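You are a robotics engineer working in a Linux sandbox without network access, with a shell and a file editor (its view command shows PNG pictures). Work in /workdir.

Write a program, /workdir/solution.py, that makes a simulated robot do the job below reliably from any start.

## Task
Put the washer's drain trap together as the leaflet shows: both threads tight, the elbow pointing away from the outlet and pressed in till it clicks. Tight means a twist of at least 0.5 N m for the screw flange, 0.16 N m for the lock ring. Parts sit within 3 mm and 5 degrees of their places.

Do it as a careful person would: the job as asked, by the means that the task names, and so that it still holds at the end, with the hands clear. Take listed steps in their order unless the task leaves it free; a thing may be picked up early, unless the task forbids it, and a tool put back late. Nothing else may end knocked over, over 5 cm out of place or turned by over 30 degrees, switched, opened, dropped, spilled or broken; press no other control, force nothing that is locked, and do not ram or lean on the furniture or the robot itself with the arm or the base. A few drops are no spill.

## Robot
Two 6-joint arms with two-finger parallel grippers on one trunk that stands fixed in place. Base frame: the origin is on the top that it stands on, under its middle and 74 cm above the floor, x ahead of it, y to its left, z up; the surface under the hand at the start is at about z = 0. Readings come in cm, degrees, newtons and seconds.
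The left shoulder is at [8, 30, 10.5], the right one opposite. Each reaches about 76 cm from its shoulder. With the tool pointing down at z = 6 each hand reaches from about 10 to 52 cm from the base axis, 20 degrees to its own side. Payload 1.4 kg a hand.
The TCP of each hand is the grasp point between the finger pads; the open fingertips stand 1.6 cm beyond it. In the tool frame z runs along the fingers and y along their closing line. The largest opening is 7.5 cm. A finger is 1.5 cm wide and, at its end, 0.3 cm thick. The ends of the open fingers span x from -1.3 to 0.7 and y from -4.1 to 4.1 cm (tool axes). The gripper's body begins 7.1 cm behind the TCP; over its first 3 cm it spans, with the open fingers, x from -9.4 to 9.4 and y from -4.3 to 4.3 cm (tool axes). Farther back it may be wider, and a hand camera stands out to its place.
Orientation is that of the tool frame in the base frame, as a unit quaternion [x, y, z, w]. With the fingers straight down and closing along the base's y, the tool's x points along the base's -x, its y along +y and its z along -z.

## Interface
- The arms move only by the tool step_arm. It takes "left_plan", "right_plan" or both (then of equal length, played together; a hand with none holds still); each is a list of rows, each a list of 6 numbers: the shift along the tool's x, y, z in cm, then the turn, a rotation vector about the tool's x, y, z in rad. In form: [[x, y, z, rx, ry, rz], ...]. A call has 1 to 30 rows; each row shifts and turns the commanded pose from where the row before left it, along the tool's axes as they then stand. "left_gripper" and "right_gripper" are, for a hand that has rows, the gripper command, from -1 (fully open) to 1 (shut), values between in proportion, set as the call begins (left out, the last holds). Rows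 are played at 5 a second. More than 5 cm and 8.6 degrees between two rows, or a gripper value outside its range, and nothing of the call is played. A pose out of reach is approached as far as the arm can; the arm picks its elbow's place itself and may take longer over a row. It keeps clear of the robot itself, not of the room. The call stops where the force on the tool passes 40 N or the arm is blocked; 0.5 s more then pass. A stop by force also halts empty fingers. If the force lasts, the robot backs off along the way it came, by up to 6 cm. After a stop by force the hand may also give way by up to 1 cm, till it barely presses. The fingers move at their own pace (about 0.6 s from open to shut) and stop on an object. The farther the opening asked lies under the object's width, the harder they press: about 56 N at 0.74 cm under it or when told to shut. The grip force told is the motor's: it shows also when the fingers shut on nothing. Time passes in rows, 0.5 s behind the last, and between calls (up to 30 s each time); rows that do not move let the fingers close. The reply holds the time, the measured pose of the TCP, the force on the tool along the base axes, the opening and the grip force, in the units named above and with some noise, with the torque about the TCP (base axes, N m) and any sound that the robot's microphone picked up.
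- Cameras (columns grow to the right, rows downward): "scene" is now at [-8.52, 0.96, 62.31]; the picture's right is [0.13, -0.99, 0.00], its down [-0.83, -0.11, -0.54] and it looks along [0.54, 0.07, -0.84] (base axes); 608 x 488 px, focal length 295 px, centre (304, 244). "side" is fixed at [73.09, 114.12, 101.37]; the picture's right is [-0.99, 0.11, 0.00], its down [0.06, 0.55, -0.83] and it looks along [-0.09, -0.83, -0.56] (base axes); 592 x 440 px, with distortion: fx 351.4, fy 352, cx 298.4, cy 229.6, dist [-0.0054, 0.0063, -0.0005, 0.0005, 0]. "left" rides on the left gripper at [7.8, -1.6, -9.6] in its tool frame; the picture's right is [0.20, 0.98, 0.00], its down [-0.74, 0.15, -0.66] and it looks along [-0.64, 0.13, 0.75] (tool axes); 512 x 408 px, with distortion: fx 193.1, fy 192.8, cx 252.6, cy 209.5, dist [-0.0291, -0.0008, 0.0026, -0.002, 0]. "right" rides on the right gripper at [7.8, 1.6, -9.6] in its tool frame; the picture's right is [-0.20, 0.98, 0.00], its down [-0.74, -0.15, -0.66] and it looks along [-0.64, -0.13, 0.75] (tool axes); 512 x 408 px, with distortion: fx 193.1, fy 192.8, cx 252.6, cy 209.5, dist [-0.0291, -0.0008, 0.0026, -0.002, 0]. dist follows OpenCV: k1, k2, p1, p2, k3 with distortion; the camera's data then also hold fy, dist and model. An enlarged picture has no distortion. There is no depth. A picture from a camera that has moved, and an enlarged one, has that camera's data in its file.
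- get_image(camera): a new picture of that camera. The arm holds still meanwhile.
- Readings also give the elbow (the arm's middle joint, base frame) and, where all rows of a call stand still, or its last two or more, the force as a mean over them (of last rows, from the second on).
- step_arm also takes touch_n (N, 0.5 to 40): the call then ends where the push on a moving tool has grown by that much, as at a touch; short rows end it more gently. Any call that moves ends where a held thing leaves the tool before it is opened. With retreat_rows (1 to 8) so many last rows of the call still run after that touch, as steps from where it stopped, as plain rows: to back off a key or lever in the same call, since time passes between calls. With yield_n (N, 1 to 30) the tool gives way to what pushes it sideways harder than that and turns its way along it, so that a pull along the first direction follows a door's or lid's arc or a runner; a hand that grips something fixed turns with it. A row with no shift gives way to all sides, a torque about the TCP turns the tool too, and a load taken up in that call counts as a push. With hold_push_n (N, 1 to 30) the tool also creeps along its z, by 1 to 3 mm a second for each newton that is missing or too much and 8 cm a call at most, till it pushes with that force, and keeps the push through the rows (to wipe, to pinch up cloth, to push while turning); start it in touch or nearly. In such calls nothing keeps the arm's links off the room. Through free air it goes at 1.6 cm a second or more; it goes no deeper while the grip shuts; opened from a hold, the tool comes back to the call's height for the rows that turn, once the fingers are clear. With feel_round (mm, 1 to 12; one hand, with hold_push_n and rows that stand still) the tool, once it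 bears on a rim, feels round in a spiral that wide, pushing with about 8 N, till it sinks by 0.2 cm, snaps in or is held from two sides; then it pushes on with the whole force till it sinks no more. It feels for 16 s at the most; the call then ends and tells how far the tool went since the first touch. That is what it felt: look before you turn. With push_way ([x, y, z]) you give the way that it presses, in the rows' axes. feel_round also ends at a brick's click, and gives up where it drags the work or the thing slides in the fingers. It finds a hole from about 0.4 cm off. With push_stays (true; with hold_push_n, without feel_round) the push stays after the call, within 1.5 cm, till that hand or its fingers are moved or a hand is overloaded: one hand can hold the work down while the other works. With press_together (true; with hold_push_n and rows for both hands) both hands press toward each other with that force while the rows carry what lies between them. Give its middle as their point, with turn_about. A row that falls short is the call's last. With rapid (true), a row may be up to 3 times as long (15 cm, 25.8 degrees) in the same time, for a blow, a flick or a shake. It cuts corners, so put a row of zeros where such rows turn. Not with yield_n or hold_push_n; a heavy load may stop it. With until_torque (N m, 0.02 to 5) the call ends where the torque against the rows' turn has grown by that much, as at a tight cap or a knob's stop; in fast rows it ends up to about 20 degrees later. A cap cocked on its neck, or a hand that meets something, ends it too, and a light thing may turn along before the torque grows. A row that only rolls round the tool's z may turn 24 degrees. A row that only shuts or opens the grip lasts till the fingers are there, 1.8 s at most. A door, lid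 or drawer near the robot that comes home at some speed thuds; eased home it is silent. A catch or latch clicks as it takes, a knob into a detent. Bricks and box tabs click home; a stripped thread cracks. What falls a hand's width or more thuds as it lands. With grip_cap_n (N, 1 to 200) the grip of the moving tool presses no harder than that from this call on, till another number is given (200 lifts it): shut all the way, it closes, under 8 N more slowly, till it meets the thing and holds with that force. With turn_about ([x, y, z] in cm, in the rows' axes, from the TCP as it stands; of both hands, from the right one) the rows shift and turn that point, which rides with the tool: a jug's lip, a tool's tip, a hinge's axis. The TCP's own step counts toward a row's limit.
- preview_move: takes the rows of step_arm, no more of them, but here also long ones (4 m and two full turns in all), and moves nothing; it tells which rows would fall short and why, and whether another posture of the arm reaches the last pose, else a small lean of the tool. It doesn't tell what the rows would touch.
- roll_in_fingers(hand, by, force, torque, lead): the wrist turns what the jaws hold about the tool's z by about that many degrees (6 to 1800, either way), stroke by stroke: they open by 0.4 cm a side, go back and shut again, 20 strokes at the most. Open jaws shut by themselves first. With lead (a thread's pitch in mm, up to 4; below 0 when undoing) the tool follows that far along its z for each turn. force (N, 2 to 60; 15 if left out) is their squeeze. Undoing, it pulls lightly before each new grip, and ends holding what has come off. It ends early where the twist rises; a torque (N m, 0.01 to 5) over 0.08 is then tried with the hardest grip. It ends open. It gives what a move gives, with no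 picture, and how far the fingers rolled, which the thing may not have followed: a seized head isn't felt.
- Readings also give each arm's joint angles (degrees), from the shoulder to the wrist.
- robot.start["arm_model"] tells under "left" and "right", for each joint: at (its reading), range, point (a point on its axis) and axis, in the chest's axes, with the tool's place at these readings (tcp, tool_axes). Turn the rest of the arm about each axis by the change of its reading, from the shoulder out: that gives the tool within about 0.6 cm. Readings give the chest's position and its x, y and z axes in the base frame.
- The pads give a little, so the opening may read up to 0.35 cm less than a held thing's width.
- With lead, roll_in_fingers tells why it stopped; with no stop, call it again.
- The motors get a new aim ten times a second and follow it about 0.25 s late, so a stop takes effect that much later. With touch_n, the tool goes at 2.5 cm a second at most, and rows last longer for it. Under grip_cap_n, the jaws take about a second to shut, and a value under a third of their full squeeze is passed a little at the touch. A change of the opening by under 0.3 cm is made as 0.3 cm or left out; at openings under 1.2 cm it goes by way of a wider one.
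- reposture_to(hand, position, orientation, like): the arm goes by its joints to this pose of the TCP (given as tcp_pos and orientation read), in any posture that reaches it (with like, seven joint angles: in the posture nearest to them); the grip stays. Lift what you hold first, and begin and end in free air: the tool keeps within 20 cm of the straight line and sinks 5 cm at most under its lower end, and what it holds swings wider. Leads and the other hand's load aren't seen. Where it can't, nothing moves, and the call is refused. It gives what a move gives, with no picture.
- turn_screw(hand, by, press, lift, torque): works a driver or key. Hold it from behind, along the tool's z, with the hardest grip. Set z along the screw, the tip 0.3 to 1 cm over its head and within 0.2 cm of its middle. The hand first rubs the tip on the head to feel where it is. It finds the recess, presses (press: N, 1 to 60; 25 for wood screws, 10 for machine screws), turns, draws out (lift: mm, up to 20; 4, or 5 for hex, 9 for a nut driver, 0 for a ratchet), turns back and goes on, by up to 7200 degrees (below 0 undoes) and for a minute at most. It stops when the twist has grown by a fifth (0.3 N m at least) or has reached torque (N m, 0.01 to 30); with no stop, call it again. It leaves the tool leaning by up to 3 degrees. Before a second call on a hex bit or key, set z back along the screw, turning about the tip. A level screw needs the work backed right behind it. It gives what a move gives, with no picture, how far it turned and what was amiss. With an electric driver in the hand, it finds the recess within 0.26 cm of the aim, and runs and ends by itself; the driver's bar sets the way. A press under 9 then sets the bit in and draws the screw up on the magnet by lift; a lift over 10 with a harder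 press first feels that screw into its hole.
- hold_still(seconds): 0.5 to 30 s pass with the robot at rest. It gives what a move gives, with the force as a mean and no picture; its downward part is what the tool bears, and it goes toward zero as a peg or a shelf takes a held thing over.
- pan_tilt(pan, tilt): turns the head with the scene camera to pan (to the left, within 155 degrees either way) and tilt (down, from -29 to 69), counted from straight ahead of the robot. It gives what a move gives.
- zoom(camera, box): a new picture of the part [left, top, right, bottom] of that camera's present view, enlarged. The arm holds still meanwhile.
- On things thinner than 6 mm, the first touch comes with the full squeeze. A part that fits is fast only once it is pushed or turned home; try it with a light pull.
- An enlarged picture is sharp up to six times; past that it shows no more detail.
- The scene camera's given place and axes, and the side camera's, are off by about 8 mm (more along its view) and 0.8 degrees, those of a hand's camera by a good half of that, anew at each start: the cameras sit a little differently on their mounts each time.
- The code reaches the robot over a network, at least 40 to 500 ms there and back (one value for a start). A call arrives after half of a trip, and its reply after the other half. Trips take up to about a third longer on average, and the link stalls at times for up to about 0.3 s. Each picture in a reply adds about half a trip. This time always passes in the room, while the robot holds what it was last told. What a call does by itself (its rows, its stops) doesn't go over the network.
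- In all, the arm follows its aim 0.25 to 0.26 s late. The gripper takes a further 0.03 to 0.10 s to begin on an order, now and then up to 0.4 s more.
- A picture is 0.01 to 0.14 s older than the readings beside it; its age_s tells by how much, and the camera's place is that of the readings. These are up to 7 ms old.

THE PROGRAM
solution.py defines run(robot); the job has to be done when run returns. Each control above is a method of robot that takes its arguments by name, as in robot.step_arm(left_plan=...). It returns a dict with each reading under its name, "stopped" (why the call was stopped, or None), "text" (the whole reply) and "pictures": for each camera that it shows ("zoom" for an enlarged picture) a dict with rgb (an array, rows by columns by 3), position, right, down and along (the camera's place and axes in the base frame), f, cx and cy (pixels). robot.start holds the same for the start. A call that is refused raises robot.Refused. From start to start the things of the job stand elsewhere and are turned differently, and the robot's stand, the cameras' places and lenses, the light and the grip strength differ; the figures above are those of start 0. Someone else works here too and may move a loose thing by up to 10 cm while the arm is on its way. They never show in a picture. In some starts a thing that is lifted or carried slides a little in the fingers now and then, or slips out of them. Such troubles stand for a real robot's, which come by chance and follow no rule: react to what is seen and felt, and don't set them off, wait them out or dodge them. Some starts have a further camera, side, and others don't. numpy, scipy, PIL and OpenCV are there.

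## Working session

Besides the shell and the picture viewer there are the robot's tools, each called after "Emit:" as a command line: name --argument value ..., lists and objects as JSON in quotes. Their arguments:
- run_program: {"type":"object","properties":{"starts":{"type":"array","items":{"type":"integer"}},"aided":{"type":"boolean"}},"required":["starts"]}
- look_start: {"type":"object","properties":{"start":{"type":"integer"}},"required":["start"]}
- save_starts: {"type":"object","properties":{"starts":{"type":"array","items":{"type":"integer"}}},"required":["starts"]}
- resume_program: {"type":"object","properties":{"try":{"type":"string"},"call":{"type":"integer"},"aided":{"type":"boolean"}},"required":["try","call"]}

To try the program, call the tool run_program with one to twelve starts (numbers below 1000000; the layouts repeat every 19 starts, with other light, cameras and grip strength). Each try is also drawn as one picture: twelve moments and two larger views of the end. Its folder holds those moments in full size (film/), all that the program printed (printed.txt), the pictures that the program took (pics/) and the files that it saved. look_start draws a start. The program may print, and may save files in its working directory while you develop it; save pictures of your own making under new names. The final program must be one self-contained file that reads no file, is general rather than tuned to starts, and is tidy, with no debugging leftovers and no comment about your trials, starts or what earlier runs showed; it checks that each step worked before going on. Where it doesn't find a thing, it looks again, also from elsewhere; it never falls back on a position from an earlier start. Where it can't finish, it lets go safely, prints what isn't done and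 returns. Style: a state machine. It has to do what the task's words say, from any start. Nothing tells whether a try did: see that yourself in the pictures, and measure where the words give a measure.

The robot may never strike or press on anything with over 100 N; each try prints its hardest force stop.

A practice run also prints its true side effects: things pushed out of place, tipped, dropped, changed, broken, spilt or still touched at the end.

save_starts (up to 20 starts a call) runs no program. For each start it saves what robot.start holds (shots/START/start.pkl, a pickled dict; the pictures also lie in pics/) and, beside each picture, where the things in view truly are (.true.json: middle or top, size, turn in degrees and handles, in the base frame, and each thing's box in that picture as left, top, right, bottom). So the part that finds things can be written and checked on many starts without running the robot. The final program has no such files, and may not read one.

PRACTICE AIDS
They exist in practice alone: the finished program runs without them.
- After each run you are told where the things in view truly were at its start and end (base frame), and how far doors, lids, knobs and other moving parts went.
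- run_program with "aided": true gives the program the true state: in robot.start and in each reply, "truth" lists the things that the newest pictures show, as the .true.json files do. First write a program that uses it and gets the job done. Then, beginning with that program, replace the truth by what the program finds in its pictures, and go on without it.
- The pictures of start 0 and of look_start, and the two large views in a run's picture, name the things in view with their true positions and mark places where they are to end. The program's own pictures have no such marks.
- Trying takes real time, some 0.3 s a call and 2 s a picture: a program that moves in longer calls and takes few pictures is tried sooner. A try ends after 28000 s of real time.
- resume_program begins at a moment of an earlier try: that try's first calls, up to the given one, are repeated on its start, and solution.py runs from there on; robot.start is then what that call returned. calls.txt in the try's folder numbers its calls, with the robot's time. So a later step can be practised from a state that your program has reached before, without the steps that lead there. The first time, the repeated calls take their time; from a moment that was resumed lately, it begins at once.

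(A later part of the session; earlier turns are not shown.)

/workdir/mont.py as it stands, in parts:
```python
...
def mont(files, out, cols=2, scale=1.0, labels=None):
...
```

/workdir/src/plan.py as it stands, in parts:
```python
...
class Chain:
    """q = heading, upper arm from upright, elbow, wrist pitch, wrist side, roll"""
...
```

```bash
cd /workdir; cat src/vis.py src/models.py; cat src/dims.json dims.json 2>/dev/null
```

```text
import cv2
from scipy.spatial import ConvexHull
from kin import *

class Lathe:
    """profile: (r, z, marked) round the section, material on the left."""
    def __init__(s, profile, place=None):
        s.p = np.array(profile, float); s.place = np.eye(4) if place is None else place; s.back = inv(s.place)
        s.a = s.p[:, :2]; s.b = np.roll(s.a, -1, 0)
        d = unit(s.b - s.a); s.n = np.c_[d[:, 1], -d[:, 0]]
    def edges(s, eye, dense=1.):
        e = apply(s.back, eye); out = []
        m = s.p[:, 2] != 0
        if m.any():
            k = int(64*dense); f = (np.arange(k) + .5) * 2*np.pi / k; rad = np.c_[np.cos(f), np.sin(f), np.zeros(k)]; up = np.array([0, 0, 1.])
            n = unit(s.n + np.roll(s.n, 1, 0))[m]; a = s.a[m]
            facing = [x[:, :1]*(rad @ e - a[:, :1]) + x[:, 1:]*(e[2] - a[:, 1:]) > 0 for x in (s.n[m], np.roll(s.n, 1, 0)[m])]
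            w = np.where(facing[0] != facing[1], np.abs(s.p[m, 2:]), np.maximum(s.p[m, 2:], 0)*facing[0])*2*np.pi*a[:, :1]/k
            out.append(((a[:, :1, None]*rad + a[:, 1:, None]*up).reshape(-1, 3), np.tile(np.cross(up, rad), (len(a), 1)),
                        (n[:, :1, None]*rad + n[:, 1:, None]*up).reshape(-1, 3), w.ravel()))
        L = np.linalg.norm(s.b - s.a, axis=1)
        m = s.n[:, 0] > .3
        if m.any():
            k = int(8*dense); t = (np.arange(k) + .5)/k
            a = (s.a[m, None] + t[:, None]*(s.b - s.a)[m, None]).reshape(-1, 2); n = np.repeat(s.n[m], k, 0); w = np.repeat(L[m]/k, k)
            c = (a[:, 0] - n[:, 1]*(e[2] - a[:, 1])/n[:, 0]) / max(np.hypot(e[0], e[1]), 1e-6)
            for sg in (1, -1):
                f = np.arctan2(e[1], e[0]) + sg*np.arccos(np.clip(c, -1, 1)); rad = np.c_[np.cos(f), np.sin(f)]
                out.append((np.c_[a[:, :1]*rad, a[:, 1]], np.c_[-n[:, 1:]*rad, n[:, 0]], np.c_[n[:, :1]*rad, n[:, 1]], w*(np.abs(c) < 1)))
        P, D, N, W = (np.concatenate(x) for x in zip(*out)); R = s.place[:3, :3]
        return apply(s.place, P), D @ R.T, N @ R.T, W
    def hits(s, eye, P):
        """share of the way from the eye to P at which the ray first meets the body"""
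        e = apply(s.back, eye); d = apply(s.back, P) - e
        r0, z0, r1, z1 = s.a[:, 0], s.a[:, 1], s.b[:, 0], s.b[:, 1]
        z1 = np.where(np.abs(z1 - z0) < 1e-3, z0 + 1e-3, z1); k = (r1 - r0)/(z1 - z0); re = r0 + k*(e[2] - z0)
        kd = d[:, 2:]*k
        A = (d[:, :2]**2).sum(1)[:, None] - kd**2; B = (d[:, :2] @ e[:2])[:, None] - re*kd; C = e[:2] @ e[:2] - re**2
        disc = B*B - A*C; root = np.sqrt(np.maximum(disc, 0)); A = np.where(np.abs(A) < 1e-12, 1e-12, A); best = np.full(len(P), np.inf)
        for t in ((-B - root)/A, (-B + root)/A):
            u = (e[2] + t*d[:, 2:] - z0)/(z1 - z0)
            best = np.minimum(best, np.where((disc > 0) & (u >= 0) & (u <= 1) & (t > 0), t, np.inf).min(1))
        return best

class Block:
    def __init__(s, lo, hi, marked=1.):
        s.lo, s.hi = np.minimum(lo, hi).astype(float), np.maximum(lo, hi).astype(float); s.marked = marked
    def edges(s, eye, dense=1.):
        c, h = (s.lo + s.hi)/2, (s.hi - s.lo)/2; k = int(20*dense); t = ((np.arange(k) + .5)/k*2 - 1)*.94; I = np.eye(3); out = []
        for along, n in [(0, (0, 1, 1)), (0, (0, -1, 1)), (1, (1, 0, 1)), (1, (-1, 0, 1))]:
            n = np.array(n, float)
            out.append((c + n*h + t[:, None]*I[along]*h, np.tile(I[along], (k, 1)), np.tile(unit(n), (k, 1)), np.full(k, s.marked*2*h[along]/k)))
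        return tuple(np.concatenate(x) for x in zip(*out))
    def hits(s, eye, P):
        d = P - eye; d = np.where(np.abs(d) < 1e-9, 1e-9, d); a, b = (s.lo - eye)/d, (s.hi - eye)/d
        near, far = np.minimum(a, b).max(1), np.maximum(a, b).min(1)
        return np.where((near < far) & (near > 0), near, np.inf)

class Hull:
    def __init__(s, corners, lines=()):
        s.v = np.array(corners, float); s.lines = np.array(lines, int).reshape(-1, 2); s.planes = ConvexHull(s.v).equations
    def edges(s, eye, dense=1.):
        k = int(14*dense); t = (np.arange(k) + .5)/k; a, b = s.v[s.lines[:, 0]], s.v[s.lines[:, 1]]
        P = (a[:, None] + t[:, None]*(b - a)[:, None]).reshape(-1, 3); D = np.repeat(unit(b - a), k, 0)
        N = unit((P @ s.planes[:, :3].T + s.planes[:, 3] > -.02) @ s.planes[:, :3])
        return P, D, N, np.repeat(np.linalg.norm(b - a, axis=1)/k, k)
    def hits(s, eye, P):
        n = s.planes[:, :3]; h = n @ eye + s.planes[:, 3]; d = (P - eye) @ n.T; t = -h/np.where(np.abs(d) < 1e-9, 1e-9, d)
        near, far = np.where(d < 0, t, -np.inf).max(1), np.where(d >= 0, t, np.inf).min(1)
        return np.where((near < far) & (near > 0), near, np.inf)

class Bend:
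    """quarter of a round tube about centre, from direction u to direction v"""
    def __init__(s, centre, u, v, radius, r):
        s.c, s.u, s.v, s.radius, s.r = np.array(centre, float), np.array(u, float), np.array(v, float), radius, r
    def spine(s, k):
        f = (np.arange(k) + .5)/k*np.pi/2; c, n = np.cos(f)[:, None], np.sin(f)[:, None]
        return s.c + s.radius*(c*s.u + n*s.v), c*s.v - n*s.u
    def edges(s, eye, dense=1.):
        k = int(14*dense); C, D = s.spine(k); v = eye - C; v -= D*(v*D).sum(1)[:, None]
        c = np.minimum(s.r/np.linalg.norm(v, axis=1), 1)[:, None]; v = unit(v)
        N = np.concatenate([c*v + sg*np.sqrt(1 - c*c)*np.cross(D, v) for sg in (1, -1)]); C = np.tile(C, (2, 1))
        w = np.maximum(s.radius + s.r*(N*unit(C - s.c)).sum(1), 0)*np.pi/2/k
        return C + s.r*N, np.tile(D, (2, 1)), N, w
    def hits(s, eye, P):
        C = s.spine(10)[0] - eye; d = P - eye; A = (d*d).sum(1)[:, None]; B = d @ C.T
        disc = B*B - A*((C*C).sum(1) - s.r**2)
        return np.where((disc > 0) & (B > 0), (B - np.sqrt(np.maximum(disc, 0)))/A, np.inf).min(1)

class Shape:
    def __init__(s, *solids, tint=None, rim_only=False): s.solids = solids; s.tint = tint; s.rim_only = rim_only
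    def edges(s, eye, dense=1.): return [np.concatenate(x) for x in zip(*(b.edges(eye, dense) for b in s.solids))]
    def hits(s, eye, P): return np.min([b.hits(eye, P) for b in s.solids], 0)

class View:
    def __init__(s, pic):
        s.rgb = np.asarray(pic['rgb']); s.f = float(pic['f']); s.c = np.array([pic['cx'], pic['cy']], float) - .5; s.given = campose(pic)
        s.size = np.array(s.rgb.shape[1::-1]); s.smooth = cv2.GaussianBlur(s.rgb.astype(np.float32), (0, 0), .9); s.mask = None; s.known = {}; s.cast = np.zeros(2)
    def chroma(s):
        L = np.log(s.smooth + 12)
        return L[..., 0] - L[..., 1] - s.cast[0], L[..., 2] - L[..., 1] - s.cast[1], s.smooth.mean(2)
    def px(s, P): return P[..., :2]/np.maximum(P[..., 2:], 1e-3)*s.f + s.c
    def inside(s, uv, rim=3):
        ok = ((uv > rim) & (uv < s.size - 1 - rim)).all(-1)
        if s.mask is not None:
            i = np.clip(uv, 0, s.size - 1).round().astype(int); ok &= ~s.mask[i[..., 1], i[..., 0]]
        return ok

def outline(view, shape, T, others=(), dense=1.):
    """visible edge points of a shape at pose T in the camera frame"""
    eye = inv(T)[:3, 3]; P, D, N, W = shape.edges(eye, dense)
    Pc = apply(T, P); uv = view.px(Pc)
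    i = np.flatnonzero((W > 0) & (Pc[:, 2] > 2) & view.inside(uv))
    Q = P[i] + .03*N[i]; seen = shape.hits(eye, Q) > 1
    for other, To in others:
        M = inv(To) @ T; seen &= other.hits(inv(To)[:3, 3], apply(M, Q)) > 1
    i = i[seen]; Pc = Pc[i]
    t = (view.px(Pc + .01*D[i] @ T[:3, :3].T) - uv[i])*100; L = np.linalg.norm(t, axis=1)
    n = unit(np.c_[t[:, 1], -t[:, 0]])
    side = np.zeros(len(i))
    if shape.tint or shape.rim_only:
        step = np.c_[n, np.zeros(len(n))] @ T[:3, :3]*.06
        side = np.isfinite(shape.hits(eye, P[i] - step))*1. - np.isfinite(shape.hits(eye, P[i] + step))
        n = n*np.where(side < 0, -1, 1)[:, None]
    rim = side != 0; k = rim if shape.rim_only else np.ones(len(i), bool)
    return dict(i=i[k], P=P[i][k], uv=uv[i][k], n=n[k], w=(W[i]*L)[k], rim=rim[k])

def edge_peaks(view, uv, n, reach, tint=None, rim=None, keep=4):
    """offsets along n and strengths of the clearest edges near each point"""
    s = np.arange(-reach - 2, reach + 2.5, 1.); t = np.c_[-n[:, 1], n[:, 0]]; prof = 0
    for a in (-1.5, 0, 1.5):
        xy = ((uv + a*t)[:, None] + s[:, None]*n[:, None]).astype(np.float32)
        prof = prof + cv2.remap(view.smooth, xy[..., 0], xy[..., 1], cv2.INTER_LINEAR, borderMode=cv2.BORDER_REPLICATE)/3
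    g = np.sqrt((((prof[:, 2:] - prof[:, :-2])/2)**2).mean(2)); g = g/np.sqrt((prof[:, 1:-1].mean(2) + 25)/125)
    a, b, c = g[:, :-2], g[:, 1:-1], g[:, 2:]
    off = s[2:-2] + .5*(a - c)/np.minimum(a - 2*b + c, -1e-6)
    st = np.where((b > a) & (b >= c), b*b/(b*b + 4.5**2), 0)
    if tint:
        xy = (uv[:, None] + np.arange(-reach - 3, reach + 3.5)[:, None]*n[:, None]).astype(np.float32)
        p = cv2.remap(view.likeness(tint), xy[..., 0], xy[..., 1], cv2.INTER_LINEAR, borderMode=cv2.BORDER_REPLICATE); a, b = p[:, :-6], p[:, 6:]
        st = st*np.where(rim[:, None], (.3 + .7*a)*(1 - .4*b), .3 + .7*np.maximum(a, b))
    j = np.argsort(-st, 1)[:, :keep]
    return np.clip(np.take_along_axis(off, j, 1), -reach - 1, reach + 1), np.take_along_axis(st, j, 1)

def match(off, st, r, sigma):
    """soft choice among the peaks: residual and weight"""
    d = off - r[:, None]; k = st*np.exp(-.5*(d/sigma)**2); j = k.argmax(1)[:, None]
    return np.take_along_axis(d, j, 1)[:, 0], np.take_along_axis(k, j, 1)[:, 0]

def nudge(T, x, pivot):
    R = rot(x[3:]); return pose(R, pivot + x[:3] - R @ pivot) @ T

def refine(view, shape, T, others=(), sigmas=(4, 2.5, 1.5, 1.), prior=(2., .1), dense=1., T0=None, pivot=np.zeros(3)):
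    T0 = T if T0 is None else T0
    Wp = np.diag(1/np.repeat(prior, 3)**2)
    for sigma in sigmas:
        o = outline(view, shape, T, others, dense)
        if len(o['i']) < 12: return T, 0., np.zeros((6, 6))
        off, st = edge_peaks(view, o['uv'], o['n'], int(2.5*sigma + 1), shape.tint, o['rim']); w0 = np.minimum(o['w'], 8)/8
        for _ in range(4):
            Pc = apply(T, o['P']); c = apply(T, pivot); r = ((view.px(Pc) - o['uv'])*o['n']).sum(1)
            e, k = match(off, st, r, sigma)
            G = np.c_[o['n'], -(o['n']*Pc[:, :2]).sum(1)/Pc[:, 2]]*(view.f/Pc[:, 2:]); J = np.c_[G, np.cross(Pc - c, G)]
            w = w0*k/sigma**2; H = J.T @ (J*w[:, None])
            e0 = np.r_[apply(T0, pivot) - c, rotvec(T0[:3, :3] @ T[:3, :3].T)]
            T = nudge(T, np.linalg.solve(H + Wp, J.T @ (w*e) + Wp @ e0), c)
    return T, float((w0*k).sum()/w0.sum()), H

def edge_maps(view, scale):
    im = cv2.resize(view.smooth, None, fx=scale, fy=scale, interpolation=cv2.INTER_AREA)
    gx, gy = cv2.Sobel(im, -1, 1, 0, scale=1/8), cv2.Sobel(im, -1, 0, 1, scale=1/8); light = (im.mean(2) + 25)/125
    xx, yy, xy = (gx*gx).mean(2)/light, (gy*gy).mean(2)/light, (gx*gy).mean(2)/light; maps = []
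    for a in np.arange(12)*np.pi/12:
        c, s = np.cos(a), np.sin(a)
        maps.append(((xx - yy)*(c*c - s*s) + 4*xy*c*s)/(xx + yy + 6.**2))
    maps = np.array(maps, np.float32); maps = np.where(maps > 0, maps, .3*maps)
    if view.mask is not None: maps *= ~(cv2.resize(view.mask.astype(np.uint8), maps.shape[:0:-1]) > 0)
    return maps

def slide(maps, uv, n, w, reach):
    """mean edge response for each shift of the points by up to reach"""
    pad = np.pad(maps, ((0, 0), (reach, reach), (reach, reach))); S = np.zeros((2*reach + 1,)*2, np.float32)
    k = (np.arctan2(n[:, 1], n[:, 0])/np.pi*12).round().astype(int) % 12; uv = uv.round().astype(int)
    ok = ((uv >= 0) & (uv < maps.shape[:0:-1])).all(1)
    for (u, v), j, wi in zip(uv[ok], k[ok], w[ok]): S += wi*pad[j, v:v + 2*reach + 1, u:u + 2*reach + 1]
    return S/w.sum()

def draw(view, items, scale=1, gamma=1.):
    im = cv2.cvtColor(view.rgb, cv2.COLOR_RGB2BGR); im = (255*(im/255.)**gamma).astype(np.uint8); im = cv2.resize(im, None, fx=scale, fy=scale, interpolation=cv2.INTER_CUBIC)
    for k, (sh, T) in enumerate(items):
        o = outline(view, sh, T, items[:k] + items[k+1:], 1.5)
        for u in o['uv']: cv2.circle(im, tuple((((u + .5)*scale - .5)*16).round().astype(int)), 10, (255, 0, 255), -1, cv2.LINE_AA, 4)
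    return im
from vis import *
import json, os
D0 = dict(bw=7.45, bd=6.5, bz=2.9, r0=7.55, r1=8.75, rl=6.5, rz=2.9, f0=6.55, f1=7.75, fl=5., g0=3.0, g1=4.0, gl=6.5, gz=2.1,
  pR=4.8, pr=4.5, pF=5.7, pz0=9.1, pz1=9.8, pl=4.8, pt=10.1, oR=2.5, orr=2.2, oz=6.0, oL=8.7, fz=3.3, s0=3.1, s1=3.8, sz=3.6, sz1=4.4,
  ex=-12., ey=-5., er=1.0, ez=2.6, kx=6.5, ky=-24.5, kr=1.5, kz=2.9, bx0=-15.5, bx1=11.5, by=30.)
D = dict(D0)
if os.path.exists('/workdir/src/dims.json'): D.update(json.load(open('/workdir/src/dims.json')))
def peg(x, y, r, z): return Lathe([(0, .9, 0), (r, .9, 0), (r, z, 1), (0, z, 0)], pose(None, (x, y, 0)))
def pot(d):
    return [Lathe([(0, d['bz'], 0), (d['pR'], d['bz'], .5), (d['pR'], d['pz0'], 0), (d['pF'], d['pz0'], 1), (d['pF'], d['pz1'], 1), (d['pl'], d['pz1'], 0), (d['pl'], d['pt'], 1), (d['pr'], d['pt'], 1), (d['pr'], d['fz'], 0), (0, d['fz'], 0)]),
            Lathe([(d['oR'], 4.5, 0), (d['oR'], d['oL'], 1), (d['orr'], d['oL'], 1), (d['orr'], 4.5, 0)], pose(rot([-np.pi/2, 0, 0]), (0, 0, d['oz'])))]
def station(d):
    S = pot(d) + [Block((d['bx0'], -d['by'], 0), (d['bx1'], d['by'], .9), .5), Block((-d['bd'], -d['bw'], .9), (d['bd'], d['bw'], d['bz']), .5)]
    for g in (1, -1):
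        S += [Block((-d['rl'], g*d['r0'], .9), (d['rl'], g*d['r1'], d['rz'])), Block((g*d['f0'], -d['fl'], .9), (g*d['f1'], d['fl'], d['rz'])),
              Block((3.5 - d['gl'], 21 + g*d['g0'], .9), (3.5 + d['gl'], 21 + g*d['g1'], d['gz']))]
    return Shape(*S, peg(d['ex'], d['ey'], d['er'], d['ez']), peg(d['kx'], d['ky'], d['kr'], d['kz']))
P0 = dict(
 cup=dict(R=2.9, r=2.6, cr=.2, cz=.3, c=.05),
 gasket=dict(R=5.7, r=4.9, c=.08),
 pipe=dict(R=2.4, b=2.0, z0=8.45, r1=2.04, z1=9.05, r=1.62, r2=1.75, z2=8.85, c=.06, cb=.1),
 flange=dict(R=5.8, sk=4.4, z0=1.0, z1=1.4, hub=2.72, z2=3.6, th=2.45, r=2.05, t=2.35, c=.08),
 basket=dict(R=1.95, b0=1.25, b1=1.6, z0=3.5, z1=3.8, r=1.28),
 ring=dict(R=2.97, z0=1.62, c0=2.94, c1=2.34, r=1.94, z1=2.8, c=.08),
 bush=dict(R=2.3, b=1.82, z0=1.4, r=1.35, r1=1.55, z1=2.0, c=.08, cb=.1),
 elbow=dict(R=1.8, s=1.35, si=1.0, z0=1.9, z1=2.4, t=1.6, br=1.7, hz=4.5, x0=3.9, x1=4.6, x2=5.3, L=6.0, b0=1.55, b1=1.42, hi=1.15, c=.1))
for n in P0:
    for k, v in P0[n].items(): D.setdefault(n + '.' + k, v)
class Sub:
    def __init__(s, d, n): s.__dict__ = {k.split('.')[1]: v for k, v in d.items() if k.startswith(n + '.')}
def part(n, d):
    p = Sub(d, n)
    if n == 'cup': return Shape(Lathe([(0, 0, 0), (p.R - p.cr, 0, -.6), (p.R, p.cz, -.6), (p.R, 5.6 - p.c, -1), (p.R - p.c, 5.6, 1), (p.r, 5.6, 1), (p.r, .3, 0), (0, .3, 0)]))
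    if n == 'gasket': c = p.c; return Shape(Lathe([(p.r + c, 0, -1), (p.R - c, 0, -1), (p.R, c, -1), (p.R, .6 - c, -1), (p.R - c, .6, -1), (p.r + c, .6, -1), (p.r, .6 - c, -1), (p.r, c, -1)]))
    if n == 'pipe': return Shape(Lathe([(p.r, 0, 0), (p.b - p.cb, 0, -.6), (p.b, p.cb, -.6), (p.b, p.z0, 0), (p.R, p.z0, 1), (p.R, 9.4 - p.c, -1), (p.R - p.c, 9.4, 1), (p.r1, 9.4, 1), (p.r1, p.z1, 0), (p.r2, p.z1, -1), (p.r, p.z2, 1)]))
    if n == 'flange': return Shape(Lathe([(p.r, 0, 0), (p.sk, 0, .6), (p.sk, p.z0, 0), (p.R, p.z0, 1), (p.R, p.z1 - p.c, -1), (p.R - p.c, p.z1, 1), (p.hub, p.z1, 0), (p.hub, p.z2, 0), (p.th, p.z2, 0), (p.th, 4.7, -1), (p.t, 4.8, 1), (p.r, 4.8, 1)]))
    if n == 'basket': return Shape(Lathe([(0, 0, 0), (p.b0, 0, .6), (p.b1, p.z0, 0), (p.R, p.z0, 1), (p.R, p.z1, 1), (p.r, p.z1, 1), (p.r, .3, 0), (0, .3, 0)]))
    if n == 'ring': return Shape(Lathe([(2.5, 0, 0), (p.R, p.c, -.4), (p.R, p.z0, 0), (p.c0, p.z0, 0), (p.c1, 3.4, 1), (p.r, 3.4, 1), (p.r, p.z1, .5), (2.5, p.z1, 0)]))
    if n == 'bush': return Shape(Lathe([(p.r, 0, -.5), (p.b - p.cb, 0, -.6), (p.b, p.cb, -.6), (p.b, p.z0, 0), (p.R, p.z0, -1), (p.R, 2.2 - p.c, -1), (p.R - p.c, 2.2, 1), (p.r1, 2.2, -1), (p.r, p.z1, 1)]))
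    if n == 'elbow': return Shape(Lathe([(p.si, 0, 1), (p.s - p.c, 0, -1), (p.s, p.c, -1), (p.s, p.z0, 0), (p.R, p.z0, 1), (p.R, p.z1, 1), (p.t, p.z1, 0), (p.t, p.hz - p.br, 0), (p.si, p.hz - p.br, 0)]),
        Bend((p.br, 0, p.hz - p.br), (-1, 0, 0), (0, 0, 1), p.br, p.t),
        Lathe([(p.hi, p.br, 0), (p.t, p.br, 0), (p.t, p.x0, 0), (p.b0, p.x0, 0), (p.b1, p.x1, 0), (p.b0, p.x1, .7), (p.b1, p.x2, 0), (p.b0, p.x2, .7), (p.b1, p.L, 1), (p.hi, p.L, 1)], pose(rot([0, np.pi/2, 0]), (0, 0, p.hz))))
for k, v in dict(ax=.7, az=1.55, at=.22, ai=0., bx=-.35, kx=.7, ky=.6, kz=-.6, mx=.7, my=1.95, mz=-4.7, cx=-5.5, cy=.1, ex=.7, ey=.1).items(): D.setdefault('f.' + k, v)
def fingers(d, w, grow=0.):
    p = Sub(d, 'f'); S = []; kb = p.bx + (p.cx - p.bx)*(p.az - p.kz)/(p.az + 3.8)
    for g in (1, -1):
        f = lambda V: (np.array(V) + [0, w/2, 0])*[1, g, 1]
        ki = p.ey*(p.az - p.kz)/(p.az + 5.7)
        S.append(Hull(f([(p.ax, p.ai, p.az), (p.ax, p.at, p.az), (p.bx, p.ai, p.az), (p.bx, p.at, p.az), (p.kx, p.ky, p.kz), (p.kx, ki, p.kz), (kb, p.ky, p.kz), (kb, p.cy*.4, p.kz)]), [(0, 1), (0, 2), (1, 4), (0, 5), (2, 7), (1, 3)]))
        S.append(Hull(f([(p.kx, p.ky, p.kz), (p.kx, ki, p.kz), (kb, p.ky, p.kz), (kb, p.cy*.4, p.kz), (p.mx, p.my, p.mz), (p.ex, p.ey, p.mz), (p.cx, p.cy, -3.8), (p.cx, p.my, p.mz), (p.mx, p.my + .1, -7.1), (p.ex, p.ey, -7.1), (-6.5, p.my, -7.1), (-6.5, p.ey, -7.1)]), [(0, 4), (1, 5), (3, 6)]))
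    return Shape(*S, Block((-9.4, -w/2 - 2, -8.4), (-.6, w/2 + 2, -5.5), 0), Block((-9.4, -4.6, -8.4), (1., 4.6, -6.9), 0), Block((-7.4, -3, -20), (-1.4, 3, -8), 0), rim_only=True)
CAMS = {'left': pose(np.array([[.2016, -.7392, -.6426], [.9795, .1522, .1322], [0, -.6561, .7547]]), [7.8, -1.6, -9.62]), 'right': pose(np.array([[-.2016, -.7392, -.6426], [.9795, -.1522, -.1322], [0, -.6561, .7547]]), [7.8, 1.6, -9.62])}
def save(d): json.dump({k: round(float(v), 3) for k, v in d.items()}, open('/workdir/src/dims.json', 'w'))
def bundle(build, d, keys, obs, sigmas, prior=.15):
    """obs: list of [view, T]; refines the dimensions and poses together"""
    d0 = dict(d)
    for sigma in sigmas:
        sh = build(d); shs = [build({**d, k: d[k] + .003}) for k in keys]
        A = np.eye(len(keys))/prior**2; b = np.array([d0[k] - d[k] for k in keys])/prior**2; back = []
        for ob in obs:
            v, T = ob[:2]; o = outline(v, sh, T, ob[2] if len(ob) > 2 else ()); eye = inv(T)[:3, 3]; n0 = len(sh.edges(eye)[0])
            off, st = edge_peaks(v, o['uv'], o['n'], int(2.5*sigma + 1), sh.tint, o['rim']); e, k = match(off, st, np.zeros(len(off)), sigma); w0 = np.minimum(o['w'], 8)/8; w = w0*k/sigma**2
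            Pc = apply(T, o['P']); G = np.c_[o['n'], -(o['n']*Pc[:, :2]).sum(1)/Pc[:, 2]]*(v.f/Pc[:, 2:]); c = T[:3, 3]
            J = np.c_[G, np.cross(Pc - c, G)]; K = np.array([(((x[o['i']] - o['P']) @ T[:3, :3].T)*G).sum(1)/.003 if len(x) == n0 else 0*e for x in [s.edges(eye)[0] for s in shs]]).T
            Hi = np.linalg.inv(J.T @ (J*w[:, None]) + np.diag([1, 1, 1, 100, 100, 100])); X = K.T @ (J*w[:, None]); g = J.T @ (w*e)
            A += K.T @ (K*w[:, None]) - X @ Hi @ X.T; b += K.T @ (w*e) - X @ Hi @ g; back.append((Hi, X, g, c, (w0*k).sum()/w0.sum()))
        x = np.linalg.solve(A, b)
        for k, dx in zip(keys, x): d[k] += dx
        for ob, (Hi, X, g, c, q) in zip(obs, back): ob[1] = nudge(ob[1], Hi @ (g - X.T @ x), c)
    return [round(float(b[4]), 2) for b in back]
def seek(v, sh, T, centre, reach=90, scales=(.9, .95, 1, 1.05, 1.1), sc=.3, top=3, **kw):
    maps = edge_maps(v, sc); c = []; m = apply(T, centre); R = int(reach*sc)
    for s in scales:
        Ta = pose(None, m*(1/s - 1)) @ T; o = outline(v, sh, Ta, dense=.7)
        if len(o['i']) < 10: continue
        S = slide(maps, (o['uv'] + .5)*sc - .5, o['n'], o['w'], R)
        j = np.unravel_index(S.argmax(), S.shape); d = (np.array(j[::-1]) - R)/sc
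        c.append((S.max(), pose(None, np.r_[d/v.f*m[2]/s, 0]) @ Ta))
    c.sort(key=lambda x: -x[0])
    return max((refine(v, sh, x[1], sigmas=(12, 8, 6, 4, 3, 2), pivot=np.array(centre, float), **kw) for x in c[:top]), key=lambda r: r[1])
{"bw": 7.45, "bd": 6.5, "bz": 2.9, "r0": 7.55, "r1": 8.75, "rl": 6.5, "rz": 2.9, "f0": 6.55, "f1": 7.75, "fl": 5.0, "g0": 3.0, "g1": 4.0, "gl": 6.5, "gz": 2.1, "pR": 4.8, "pr": 4.5, "pF": 5.7, "pz0": 9.1, "pz1": 9.8, "pl": 4.8, "pt": 10.1, "oR": 2.5, "orr": 2.2, "oz": 6.0, "oL": 8.7, "fz": 3.3, "s0": 3.1, "s1": 3.8, "sz": 3.6, "sz1": 4.4, "ex": -12.0, "ey": -5.0, "er": 1.0, "ez": 2.6, "kx": 6.5, "ky": -24.5, "kr": 1.5, "kz": 2.9, "bx0": -15.5, "bx1": 11.5, "by": 30.0, "cup.R": 2.9, "cup.r": 2.6, "cup.cr": 0.2, "cup.cz": 0.3, "cup.c": 0.05, "gasket.R": 5.7, "gasket.r": 4.9, "gasket.c": 0.08, "pipe.R": 2.4, "pipe.b": 2.0, "pipe.z0": 8.45, "pipe.r1": 2.04, "pipe.z1": 9.05, "pipe.r": 1.62, "pipe.r2": 1.75, "pipe.z2": 8.85, "pipe.c": 0.06, "pipe.cb": 0.1, "flange.R": 5.8, "flange.sk": 4.4, "flange.z0": 1.0, "flange.z1": 1.4, "flange.hub": 2.72, "flange.z2": 3.6, "flange.th": 2.45, "flange.r": 2.05, "flange.t": 2.35, "flange.c": 0.08, "basket.R": 1.95, "basket.b0": 1.25, "basket.b1": 1.6, "basket.z0": 3.5, "basket.z1": 3.8, "basket.r": 1.28, "ring.R": 2.97, "ring.z0": 1.62, "ring.c0": 2.94, "ring.c1": 2.34, "ring.r": 1.94, "ring.z1": 2.8, "ring.c": 0.08, "bush.R": 2.3, "bush.b": 1.82, "bush.z0": 1.4, "bush.r": 1.35, "bush.r1": 1.55, "bush.z1": 2.0, "bush.c": 0.08, "bush.cb": 0.1, "elbow.R": 1.8, "elbow.s": 1.35, "elbow.si": 1.0, "elbow.z0": 1.9, "elbow.z1": 2.4, "elbow.t": 1.6, "elbow.br": 1.7, "elbow.hz": 4.5, "elbow.x0": 3.9, "elbow.x1": 4.6, "elbow.x2": 5.3, "elbow.L": 6.0, "elbow.b0": 1.55, "elbow.b1": 1.42, "elbow.hi": 1.15, "elbow.c":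 0.1, "f.ax": 0.675, "f.az": 1.572, "f.at": 0.284, "f.ai": 0.0, "f.bx": -0.55, "f.kx": 0.665, "f.ky": 0.756, "f.kz": -1.083, "f.mx": 0.689, "f.my": 2.189, "f.mz": -4.573, "f.cx": -5.294, "f.cy": 0.243, "f.ex": 0.583, "f.ey": 0.212}
```

```bash
cd /workdir; cat solution.py; ls start0/pics runs/001_start0/pics | head -60; cat mont.py
```

```text
import sys,pickle; sys.path.insert(0,'/workdir/src')
from plan import *
from kin import Arm
def run(robot):
    log=[('start',robot.start)]
    arms={s:Arm(robot,s,log) for s in('left','right')}
    tr={t['name']:t for t in robot.start['truth']}
    B=np.array(tr['trap board']['centre'])*[1,1,0]+[2,0,0]
    obst=[(pose(None,np.array(t['centre'])*[1,1,0]),max(t['size'][:2])/2+.5,0,t['foot_top_z'][1]) for n,t in tr.items() if 'size' in t and 'board' not in n and 'leaflet' not in n and t['centre'][2]>0]
    obst.append((pose(None,[0,0,0]),8,0,70))
    rng=np.random.default_rng(1)
    try:
      for s,A in arms.items():
        y0=A.k.pt[0][1]; A.go(pose(tool_R(0,20),[30,y0*1.15,22]))
        for g in (.5,-1):
            A.play([A.cmd]*5,**{s+'_gripper':g}); A.shot((130,150,380,350))
      for s,A in arms.items():
        ch=Chain(robot.start,s); hb=hand_balls(s,7.5); y0=ch.base[1]
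        def clear(q):
            C,r=arm_balls(ch,q,hb); d=np.minimum(C[...,2]-.9,(B[0]+12.5+.36*C[...,2]-C[...,0])*.94)
            for o in obst: d=np.minimum(d,gap_cyl(C,*o))
            return (d-r).min(-1)
        N=60000; Q=rng.uniform(ch.lim[:,0]+.06,ch.lim[:,1]-.06,(N*5,6)); Q[:,0]=rng.uniform(-1.5,.5,N*5)*np.sign(y0)
        T=ch.fk(Q); ok=(T[:,2,3]>4)&(T[:,2,3]<30)&(T[:,0,3]>12)&(T[:,0,3]<50)&(np.hypot(T[:,0,3]-6,T[:,1,3]-y0)>18)&(T[:,2,2]<-.1)&(np.abs(Q[:,4])<1.)&(Q[:,1]>-.7); Q=Q[ok]; T=T[ok]
        ok=clear(Q)>3.; Q=Q[ok]; T=T[ok]; C=T@CAM[s]; print(len(Q))
        names=['flange gasket','lock ring','lint basket','rubber bush','trap pot'] if s=='left' else ['water seal cup','odour pipe','screw flange','hose elbow','trap pot']
        for n in names:
            t=tr[n]; P=np.array(t['centre']); rad=np.linalg.norm(t['size'][1:])/2
            c=np.einsum('nji,nj->ni',C[:,:3,:3],P-C[:,:3,3]); d=np.linalg.norm(c,axis=1); uv=c[:,:2]/c[:,2:]*193+[252,209]; w=(rad+1.8)/d*193
            v=unit(C[:,:3,3]-P); good=(c[:,2]>0)&(uv[:,1]+w*.7<185)&(uv[:,1]-w>0)&(np.abs(uv[:,0]-252)<110)
            used=[]
            for el in (75,50,30,15,40):
                cost=np.abs(np.degrees(np.arcsin(v[:,2]))-el)+d*1.5+1e3*~good+sum(40*np.maximum(v@u-.7,0)/.3 for u in used)
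                for i in np.argsort(cost)[:40]:
                    if cost[i]>500: break
                    q0=ch.ik(A.cmd); ways=[]
                    for h in (0,.25,.5):
                        up=np.array([0,-h,-h*.3,0,0,0])
                        for way in ([q0,Q[i]],) if h==0 else ([q0,q0+up,Q[i]+up,Q[i]],):
                            path=np.concatenate([np.linspace(a,b,15) for a,b in zip(way,way[1:])])
                            if (clear(path)>2.5).all() and (ch.margin(path)>0).all(): ways.append(way)
                    if not ways: continue
                    for q in ways[0][1:]: A.goq((q-ch.zero)*ch.sign)
                    A.shot((20,0,492,380)); log[-1]=log[-1]+(n,'wide')
                    ww=max(w[i],34)
                    A.shot([float(x) for x in (uv[i,0]-ww*1.25,uv[i,1]-ww,uv[i,0]+ww*1.25,uv[i,1]+ww)]); log[-1]=log[-1]+(n,'close'); used.append(v[i])
                    break
        q0=ch.ik(A.cmd)+[0,-.4,-.1,0,0,0]; A.goq((q0-ch.zero)*ch.sign)
        A.go(pose(tool_R(0,20),[30,y0*1.15,24]))
    finally:
        pickle.dump(log,open('log.pkl','wb'))
runs/001_start0/pics:
000_left.json
000_left.png
000_right.json
000_right.png
000_scene.json
000_scene.png
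000_side.json
000_side.png
001_zoom.json
001_zoom.png
002_zoom.json
002_zoom.png
003_zoom.json
003_zoom.png
004_zoom.json
004_zoom.png
005_zoom.json
005_zoom.png
006_zoom.json
006_zoom.png
007_zoom.json
007_zoom.png
008_zoom.json
008_zoom.png
009_zoom.json
009_zoom.png
010_zoom.json
010_zoom.png
011_zoom.json
011_zoom.png
012_zoom.json
012_zoom.png
013_zoom.json
013_zoom.png

start0/pics:
000_left.json
000_left.png
000_right.json
000_right.png
000_scene.json
000_scene.png
000_side.json
000_side.png
import sys, cv2, numpy as np
def mont(files, out, cols=2, scale=1.0, labels=None):
    ims=[cv2.imread(f) if isinstance(f,str) else f for f in files]
    ims=[cv2.resize(i,None,fx=scale,fy=scale,interpolation=cv2.INTER_AREA if scale<1 else cv2.INTER_CUBIC) for i in ims]
    h=max(i.shape[0] for i in ims); w=max(i.shape[1] for i in ims)
    rows=(len(ims)+cols-1)//cols
    M=np.zeros((rows*h,cols*w,3),np.uint8)
    for k,i in enumerate(ims):
        r,c=divmod(k,cols); M[r*h:r*h+i.shape[0],c*w:c*w+i.shape[1]]=i
        lab=labels[k] if labels else (files[k].split('/')[-1][:-4] if isinstance(files[k],str) else '')
        cv2.putText(M,lab,(c*w+4,r*h+14),cv2.FONT_HERSHEY_SIMPLEX,0.45,(0,0,0),3)
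        cv2.putText(M,lab,(c*w+4,r*h+14),cv2.FONT_HERSHEY_SIMPLEX,0.45,(0,255,255),1)
    cv2.imwrite(out,M)
if __name__=='__main__':
    mont(sys.argv[4:],sys.argv[1],int(sys.argv[2]),float(sys.argv[3]))
```

View /workdir/start0/pics/000_scene.png

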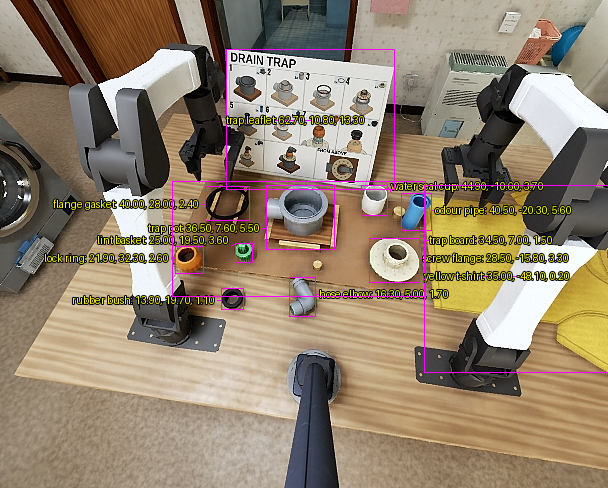

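```bash
cd /workdir; python3 mont.py tmp/a.png 4 0.62 runs/001_start0/pics/00[1-9]_zoom.png runs/001_start0/pics/01[0-2]_zoom.png; python3 - <<'E'
import pickle,sys,cv2
sys.path.insert(0,'/workdir')
from mont import mont
ims=[];lab=[]
for st,idx in ((10,[25,27,30,32,35,36,37,38,40,41,42,45,46,47]),(13,[5,6,7,10,11,12,15,16,17,0])):
    L=[e for e in pickle.load(open(f'runs/007_start{st}/log.pkl','rb')) if e[0]=='shot' and len(e)>7 and e[-1]=='close']
    for i in idx:
        ims.append(cv2.cvtColor(L[i][5]['rgb'],cv2.COLOR_RGB2BGR)); lab.append(f'{st}:{i} {L[i][7]}')
mont(ims,'tmp/b.png',6,.5,lab)
E
```

```text
(no output)
```

View /workdir/tmp/a.png

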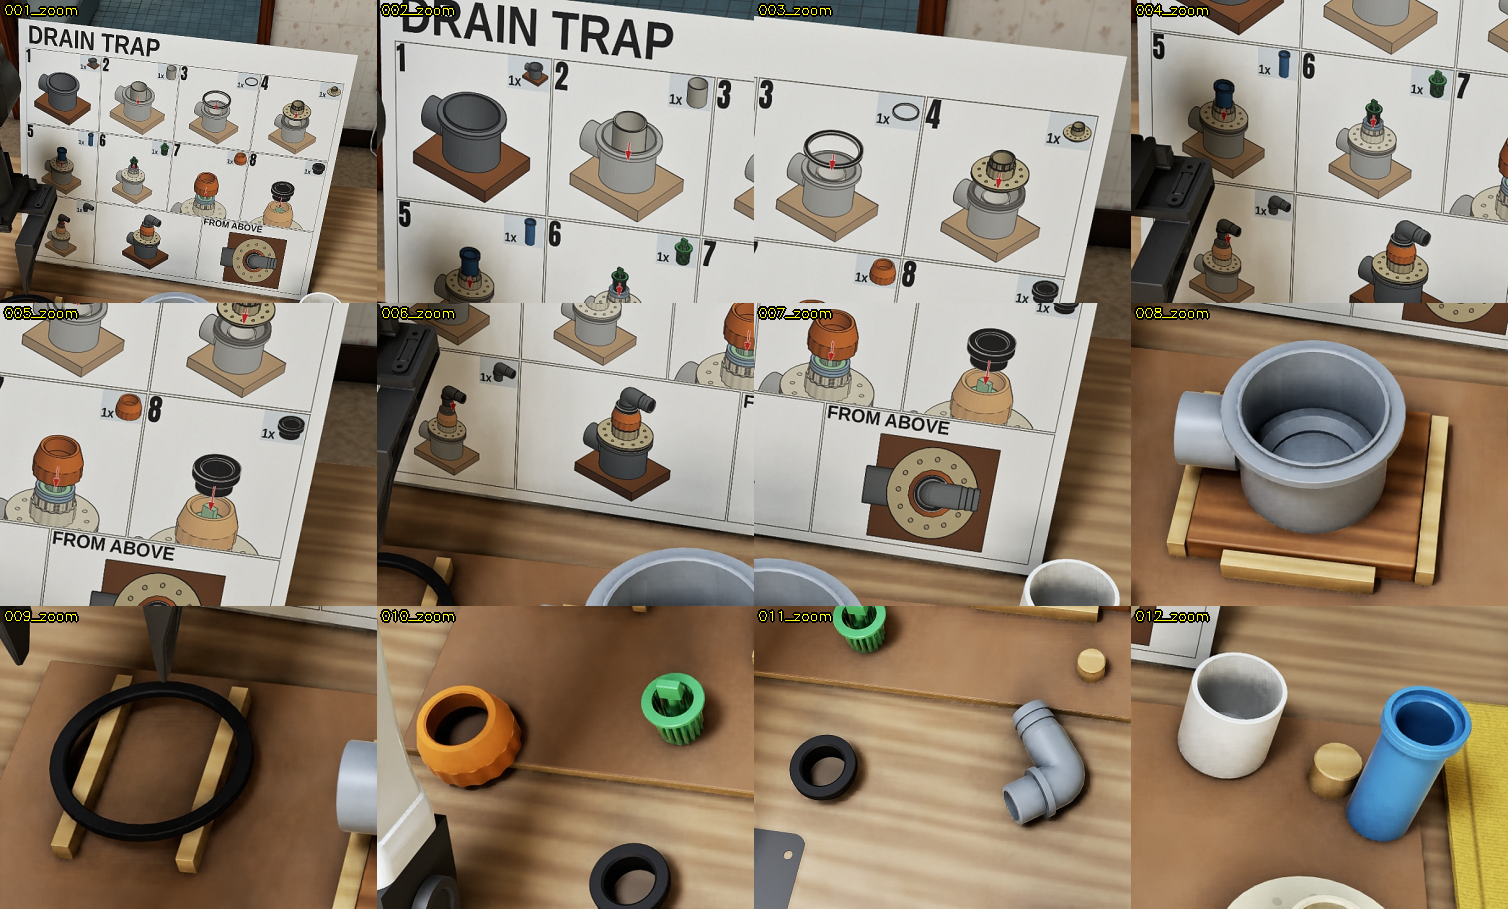

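View /workdir/tmp/b.png

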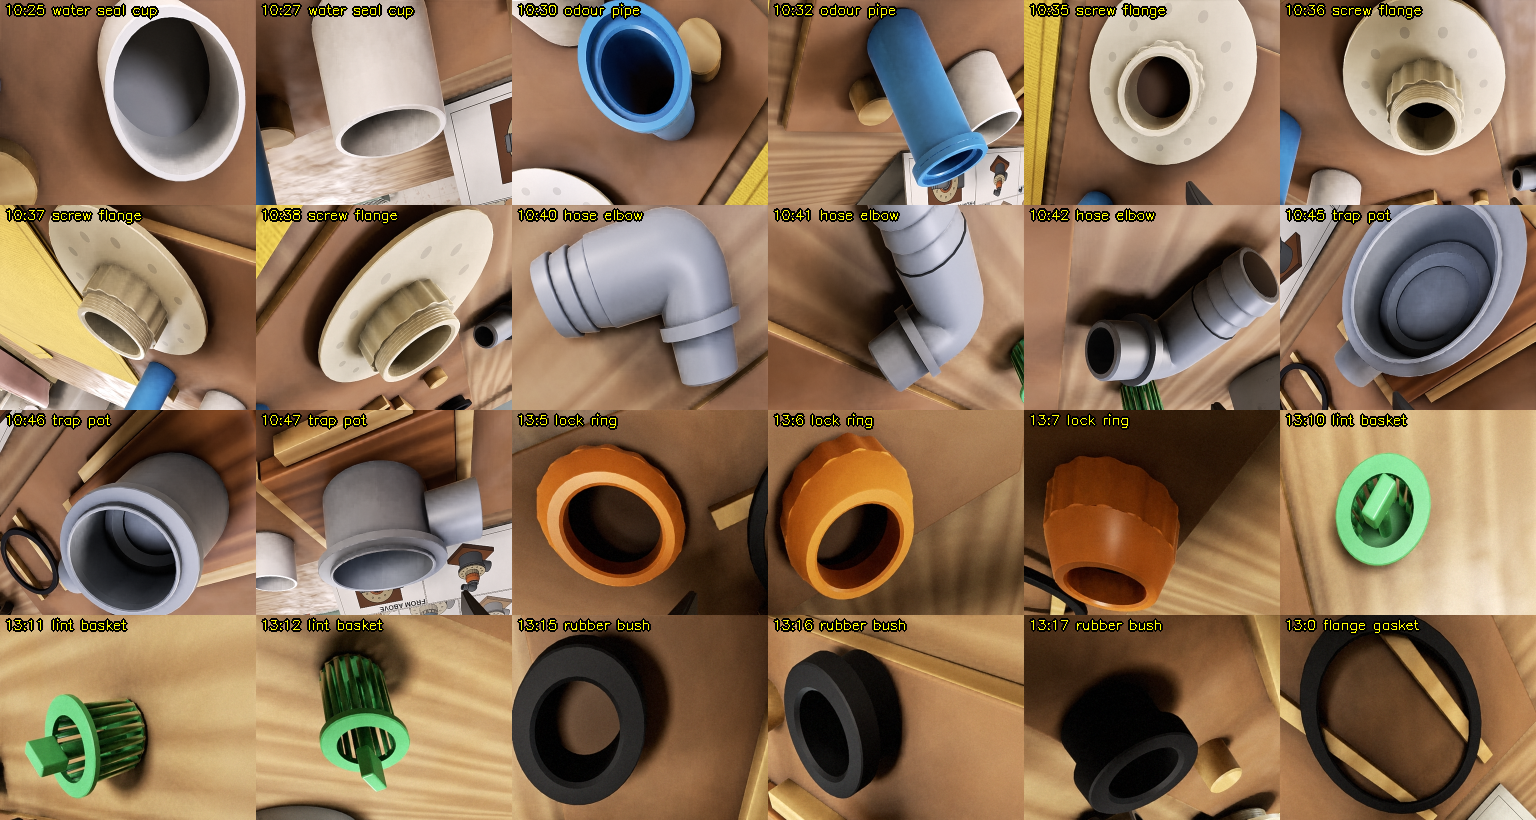

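```bash
cd /workdir; cat tmp/s1.py; python3 - <<'E'
import pickle,sys,numpy as np
sys.path.insert(0,'src')
from plan import *
L=pickle.load(open('runs/004_start0/log.pkl','rb'))
print([ (e[0],e[1]) if e[0]!='start' else 's' for e in L][:12], len(L))
st=L[0][1]
for s in('left','right'):
    c=Chain(st,s); print(s,c.base,c.L0,c.L,c.wrist,np.degrees(c.lim).round().tolist(),c.sign,np.degrees(c.zero).round(1))
S=pickle.load(open('tmp/st.pkl','rb')); print(type(S),len(S)); 
E
```

```text
import sys,pickle,glob,time; sys.path[:0]=['/workdir/src','/workdir']
from models import *; from mont import mont
def fingermask(v):
    # crude: dark things in the lower half
    m=np.zeros(v.rgb.shape[:2],bool); return m
def locate(v,sh,T):
    sc=.5; maps=edge_maps(v,sc); c=[]
    for a in np.radians(np.arange(-6,6.1,2)):
        Ta=pose(rot([0,0,a]))@T; o=outline(v,sh,Ta,dense=.7)
        S=slide(maps,(o['uv']+.5)*sc-.5,o['n'],np.minimum(o['w'],8),16)
        j=np.unravel_index(S.argmax(),S.shape); d=(np.array(j[::-1])-16)/sc
        m=unit(apply(Ta,[0,0,6])); m2=unit(np.r_[m[:2]/m[2]+d/v.f,1])
        c.append((S.max(),pose(rot(np.cross(m,m2)))@Ta))
    c.sort(key=lambda x:-x[0])
    return max((refine(v,sh,x[1],sigmas=(4,3,2,1.5,1,1)) for x in c[:3]),key=lambda r:r[1])
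if __name__=='__main__':
  sh=station(D); out={}
  for s,P in ((0,(36.5,7,0)),(4,(36.5,-8,0)),(11,(36.5,-3,0))):
    log=pickle.load(open(f'runs/004_start{s}/log.pkl','rb')); ims=[]; out[s]=[]
    for l in log:
        if l[0]!='shot': continue
        v=View(l[5]); W=pose(None,P); t=time.time()
        T,q,H=locate(v,sh,inv(v.given)@W)
        C=W@inv(T); tool=reading(l[4],l[2]); E=C@inv(v.given)
        print(s,l[2],'%.2f'%q,'dTCP',(apply(E,tool[:3,3])-tool[:3,3]).round(2),'drot',np.degrees(rotvec(E[:3,:3])).round(1),'tool',np.degrees(tool[:3,:3].T@rotvec(E[:3,:3])).round(1)) if s==0 or len(ims)%3==0 else 0
        ims.append(draw(v,[(sh,T)])); out[s].append((l[2],T,q,H))
    if s==0: mont(ims[:4]+ims[14:16],'tmp/a.png',3)
  pickle.dump(out,open('tmp/st.pkl','wb')); print(time.time()-t)
['s', ('move', 'left'), ('move', 'left'), ('shot', 'left'), ('move', 'left'), ('shot', 'left'), ('move', 'left'), ('shot', 'left'), ('move', 'left'), ('shot', 'left'), ('move', 'left'), ('shot', 'left')] 61
left [ 6.01 30.   10.51] 2.000099997500125 [26.40665636 25.21945479  7.40126882] [-4.39942864e+00  1.58391416e-03 -1.66350613e+01] [[-173.0, 148.0], [-88.0, 118.0], [-12.0, 161.0], [-74.0, 102.0], [-88.0, 88.0], [-118.0, 118.0]] [-1.  1.  1.  1. -1. -1.] [ -0.   -0.  -13.8  13.8  90.   -0. ]
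right [  6.01 -30.    10.51] 2.000099997500125 [26.40045833 25.2208842   7.4047658 ] [-4.40218637e+00 -2.12686227e-03 -1.66296442e+01] [[-148.0, 173.0], [-88.0, 118.0], [-12.0, 161.0], [-74.0, 102.0], [-88.0, 88.0], [-118.0, 118.0]] [1. 1. 1. 1. 1. 1.] [ -0.    0.  -13.8  13.8 -90.    0. ]
<class 'dict'> 3
```

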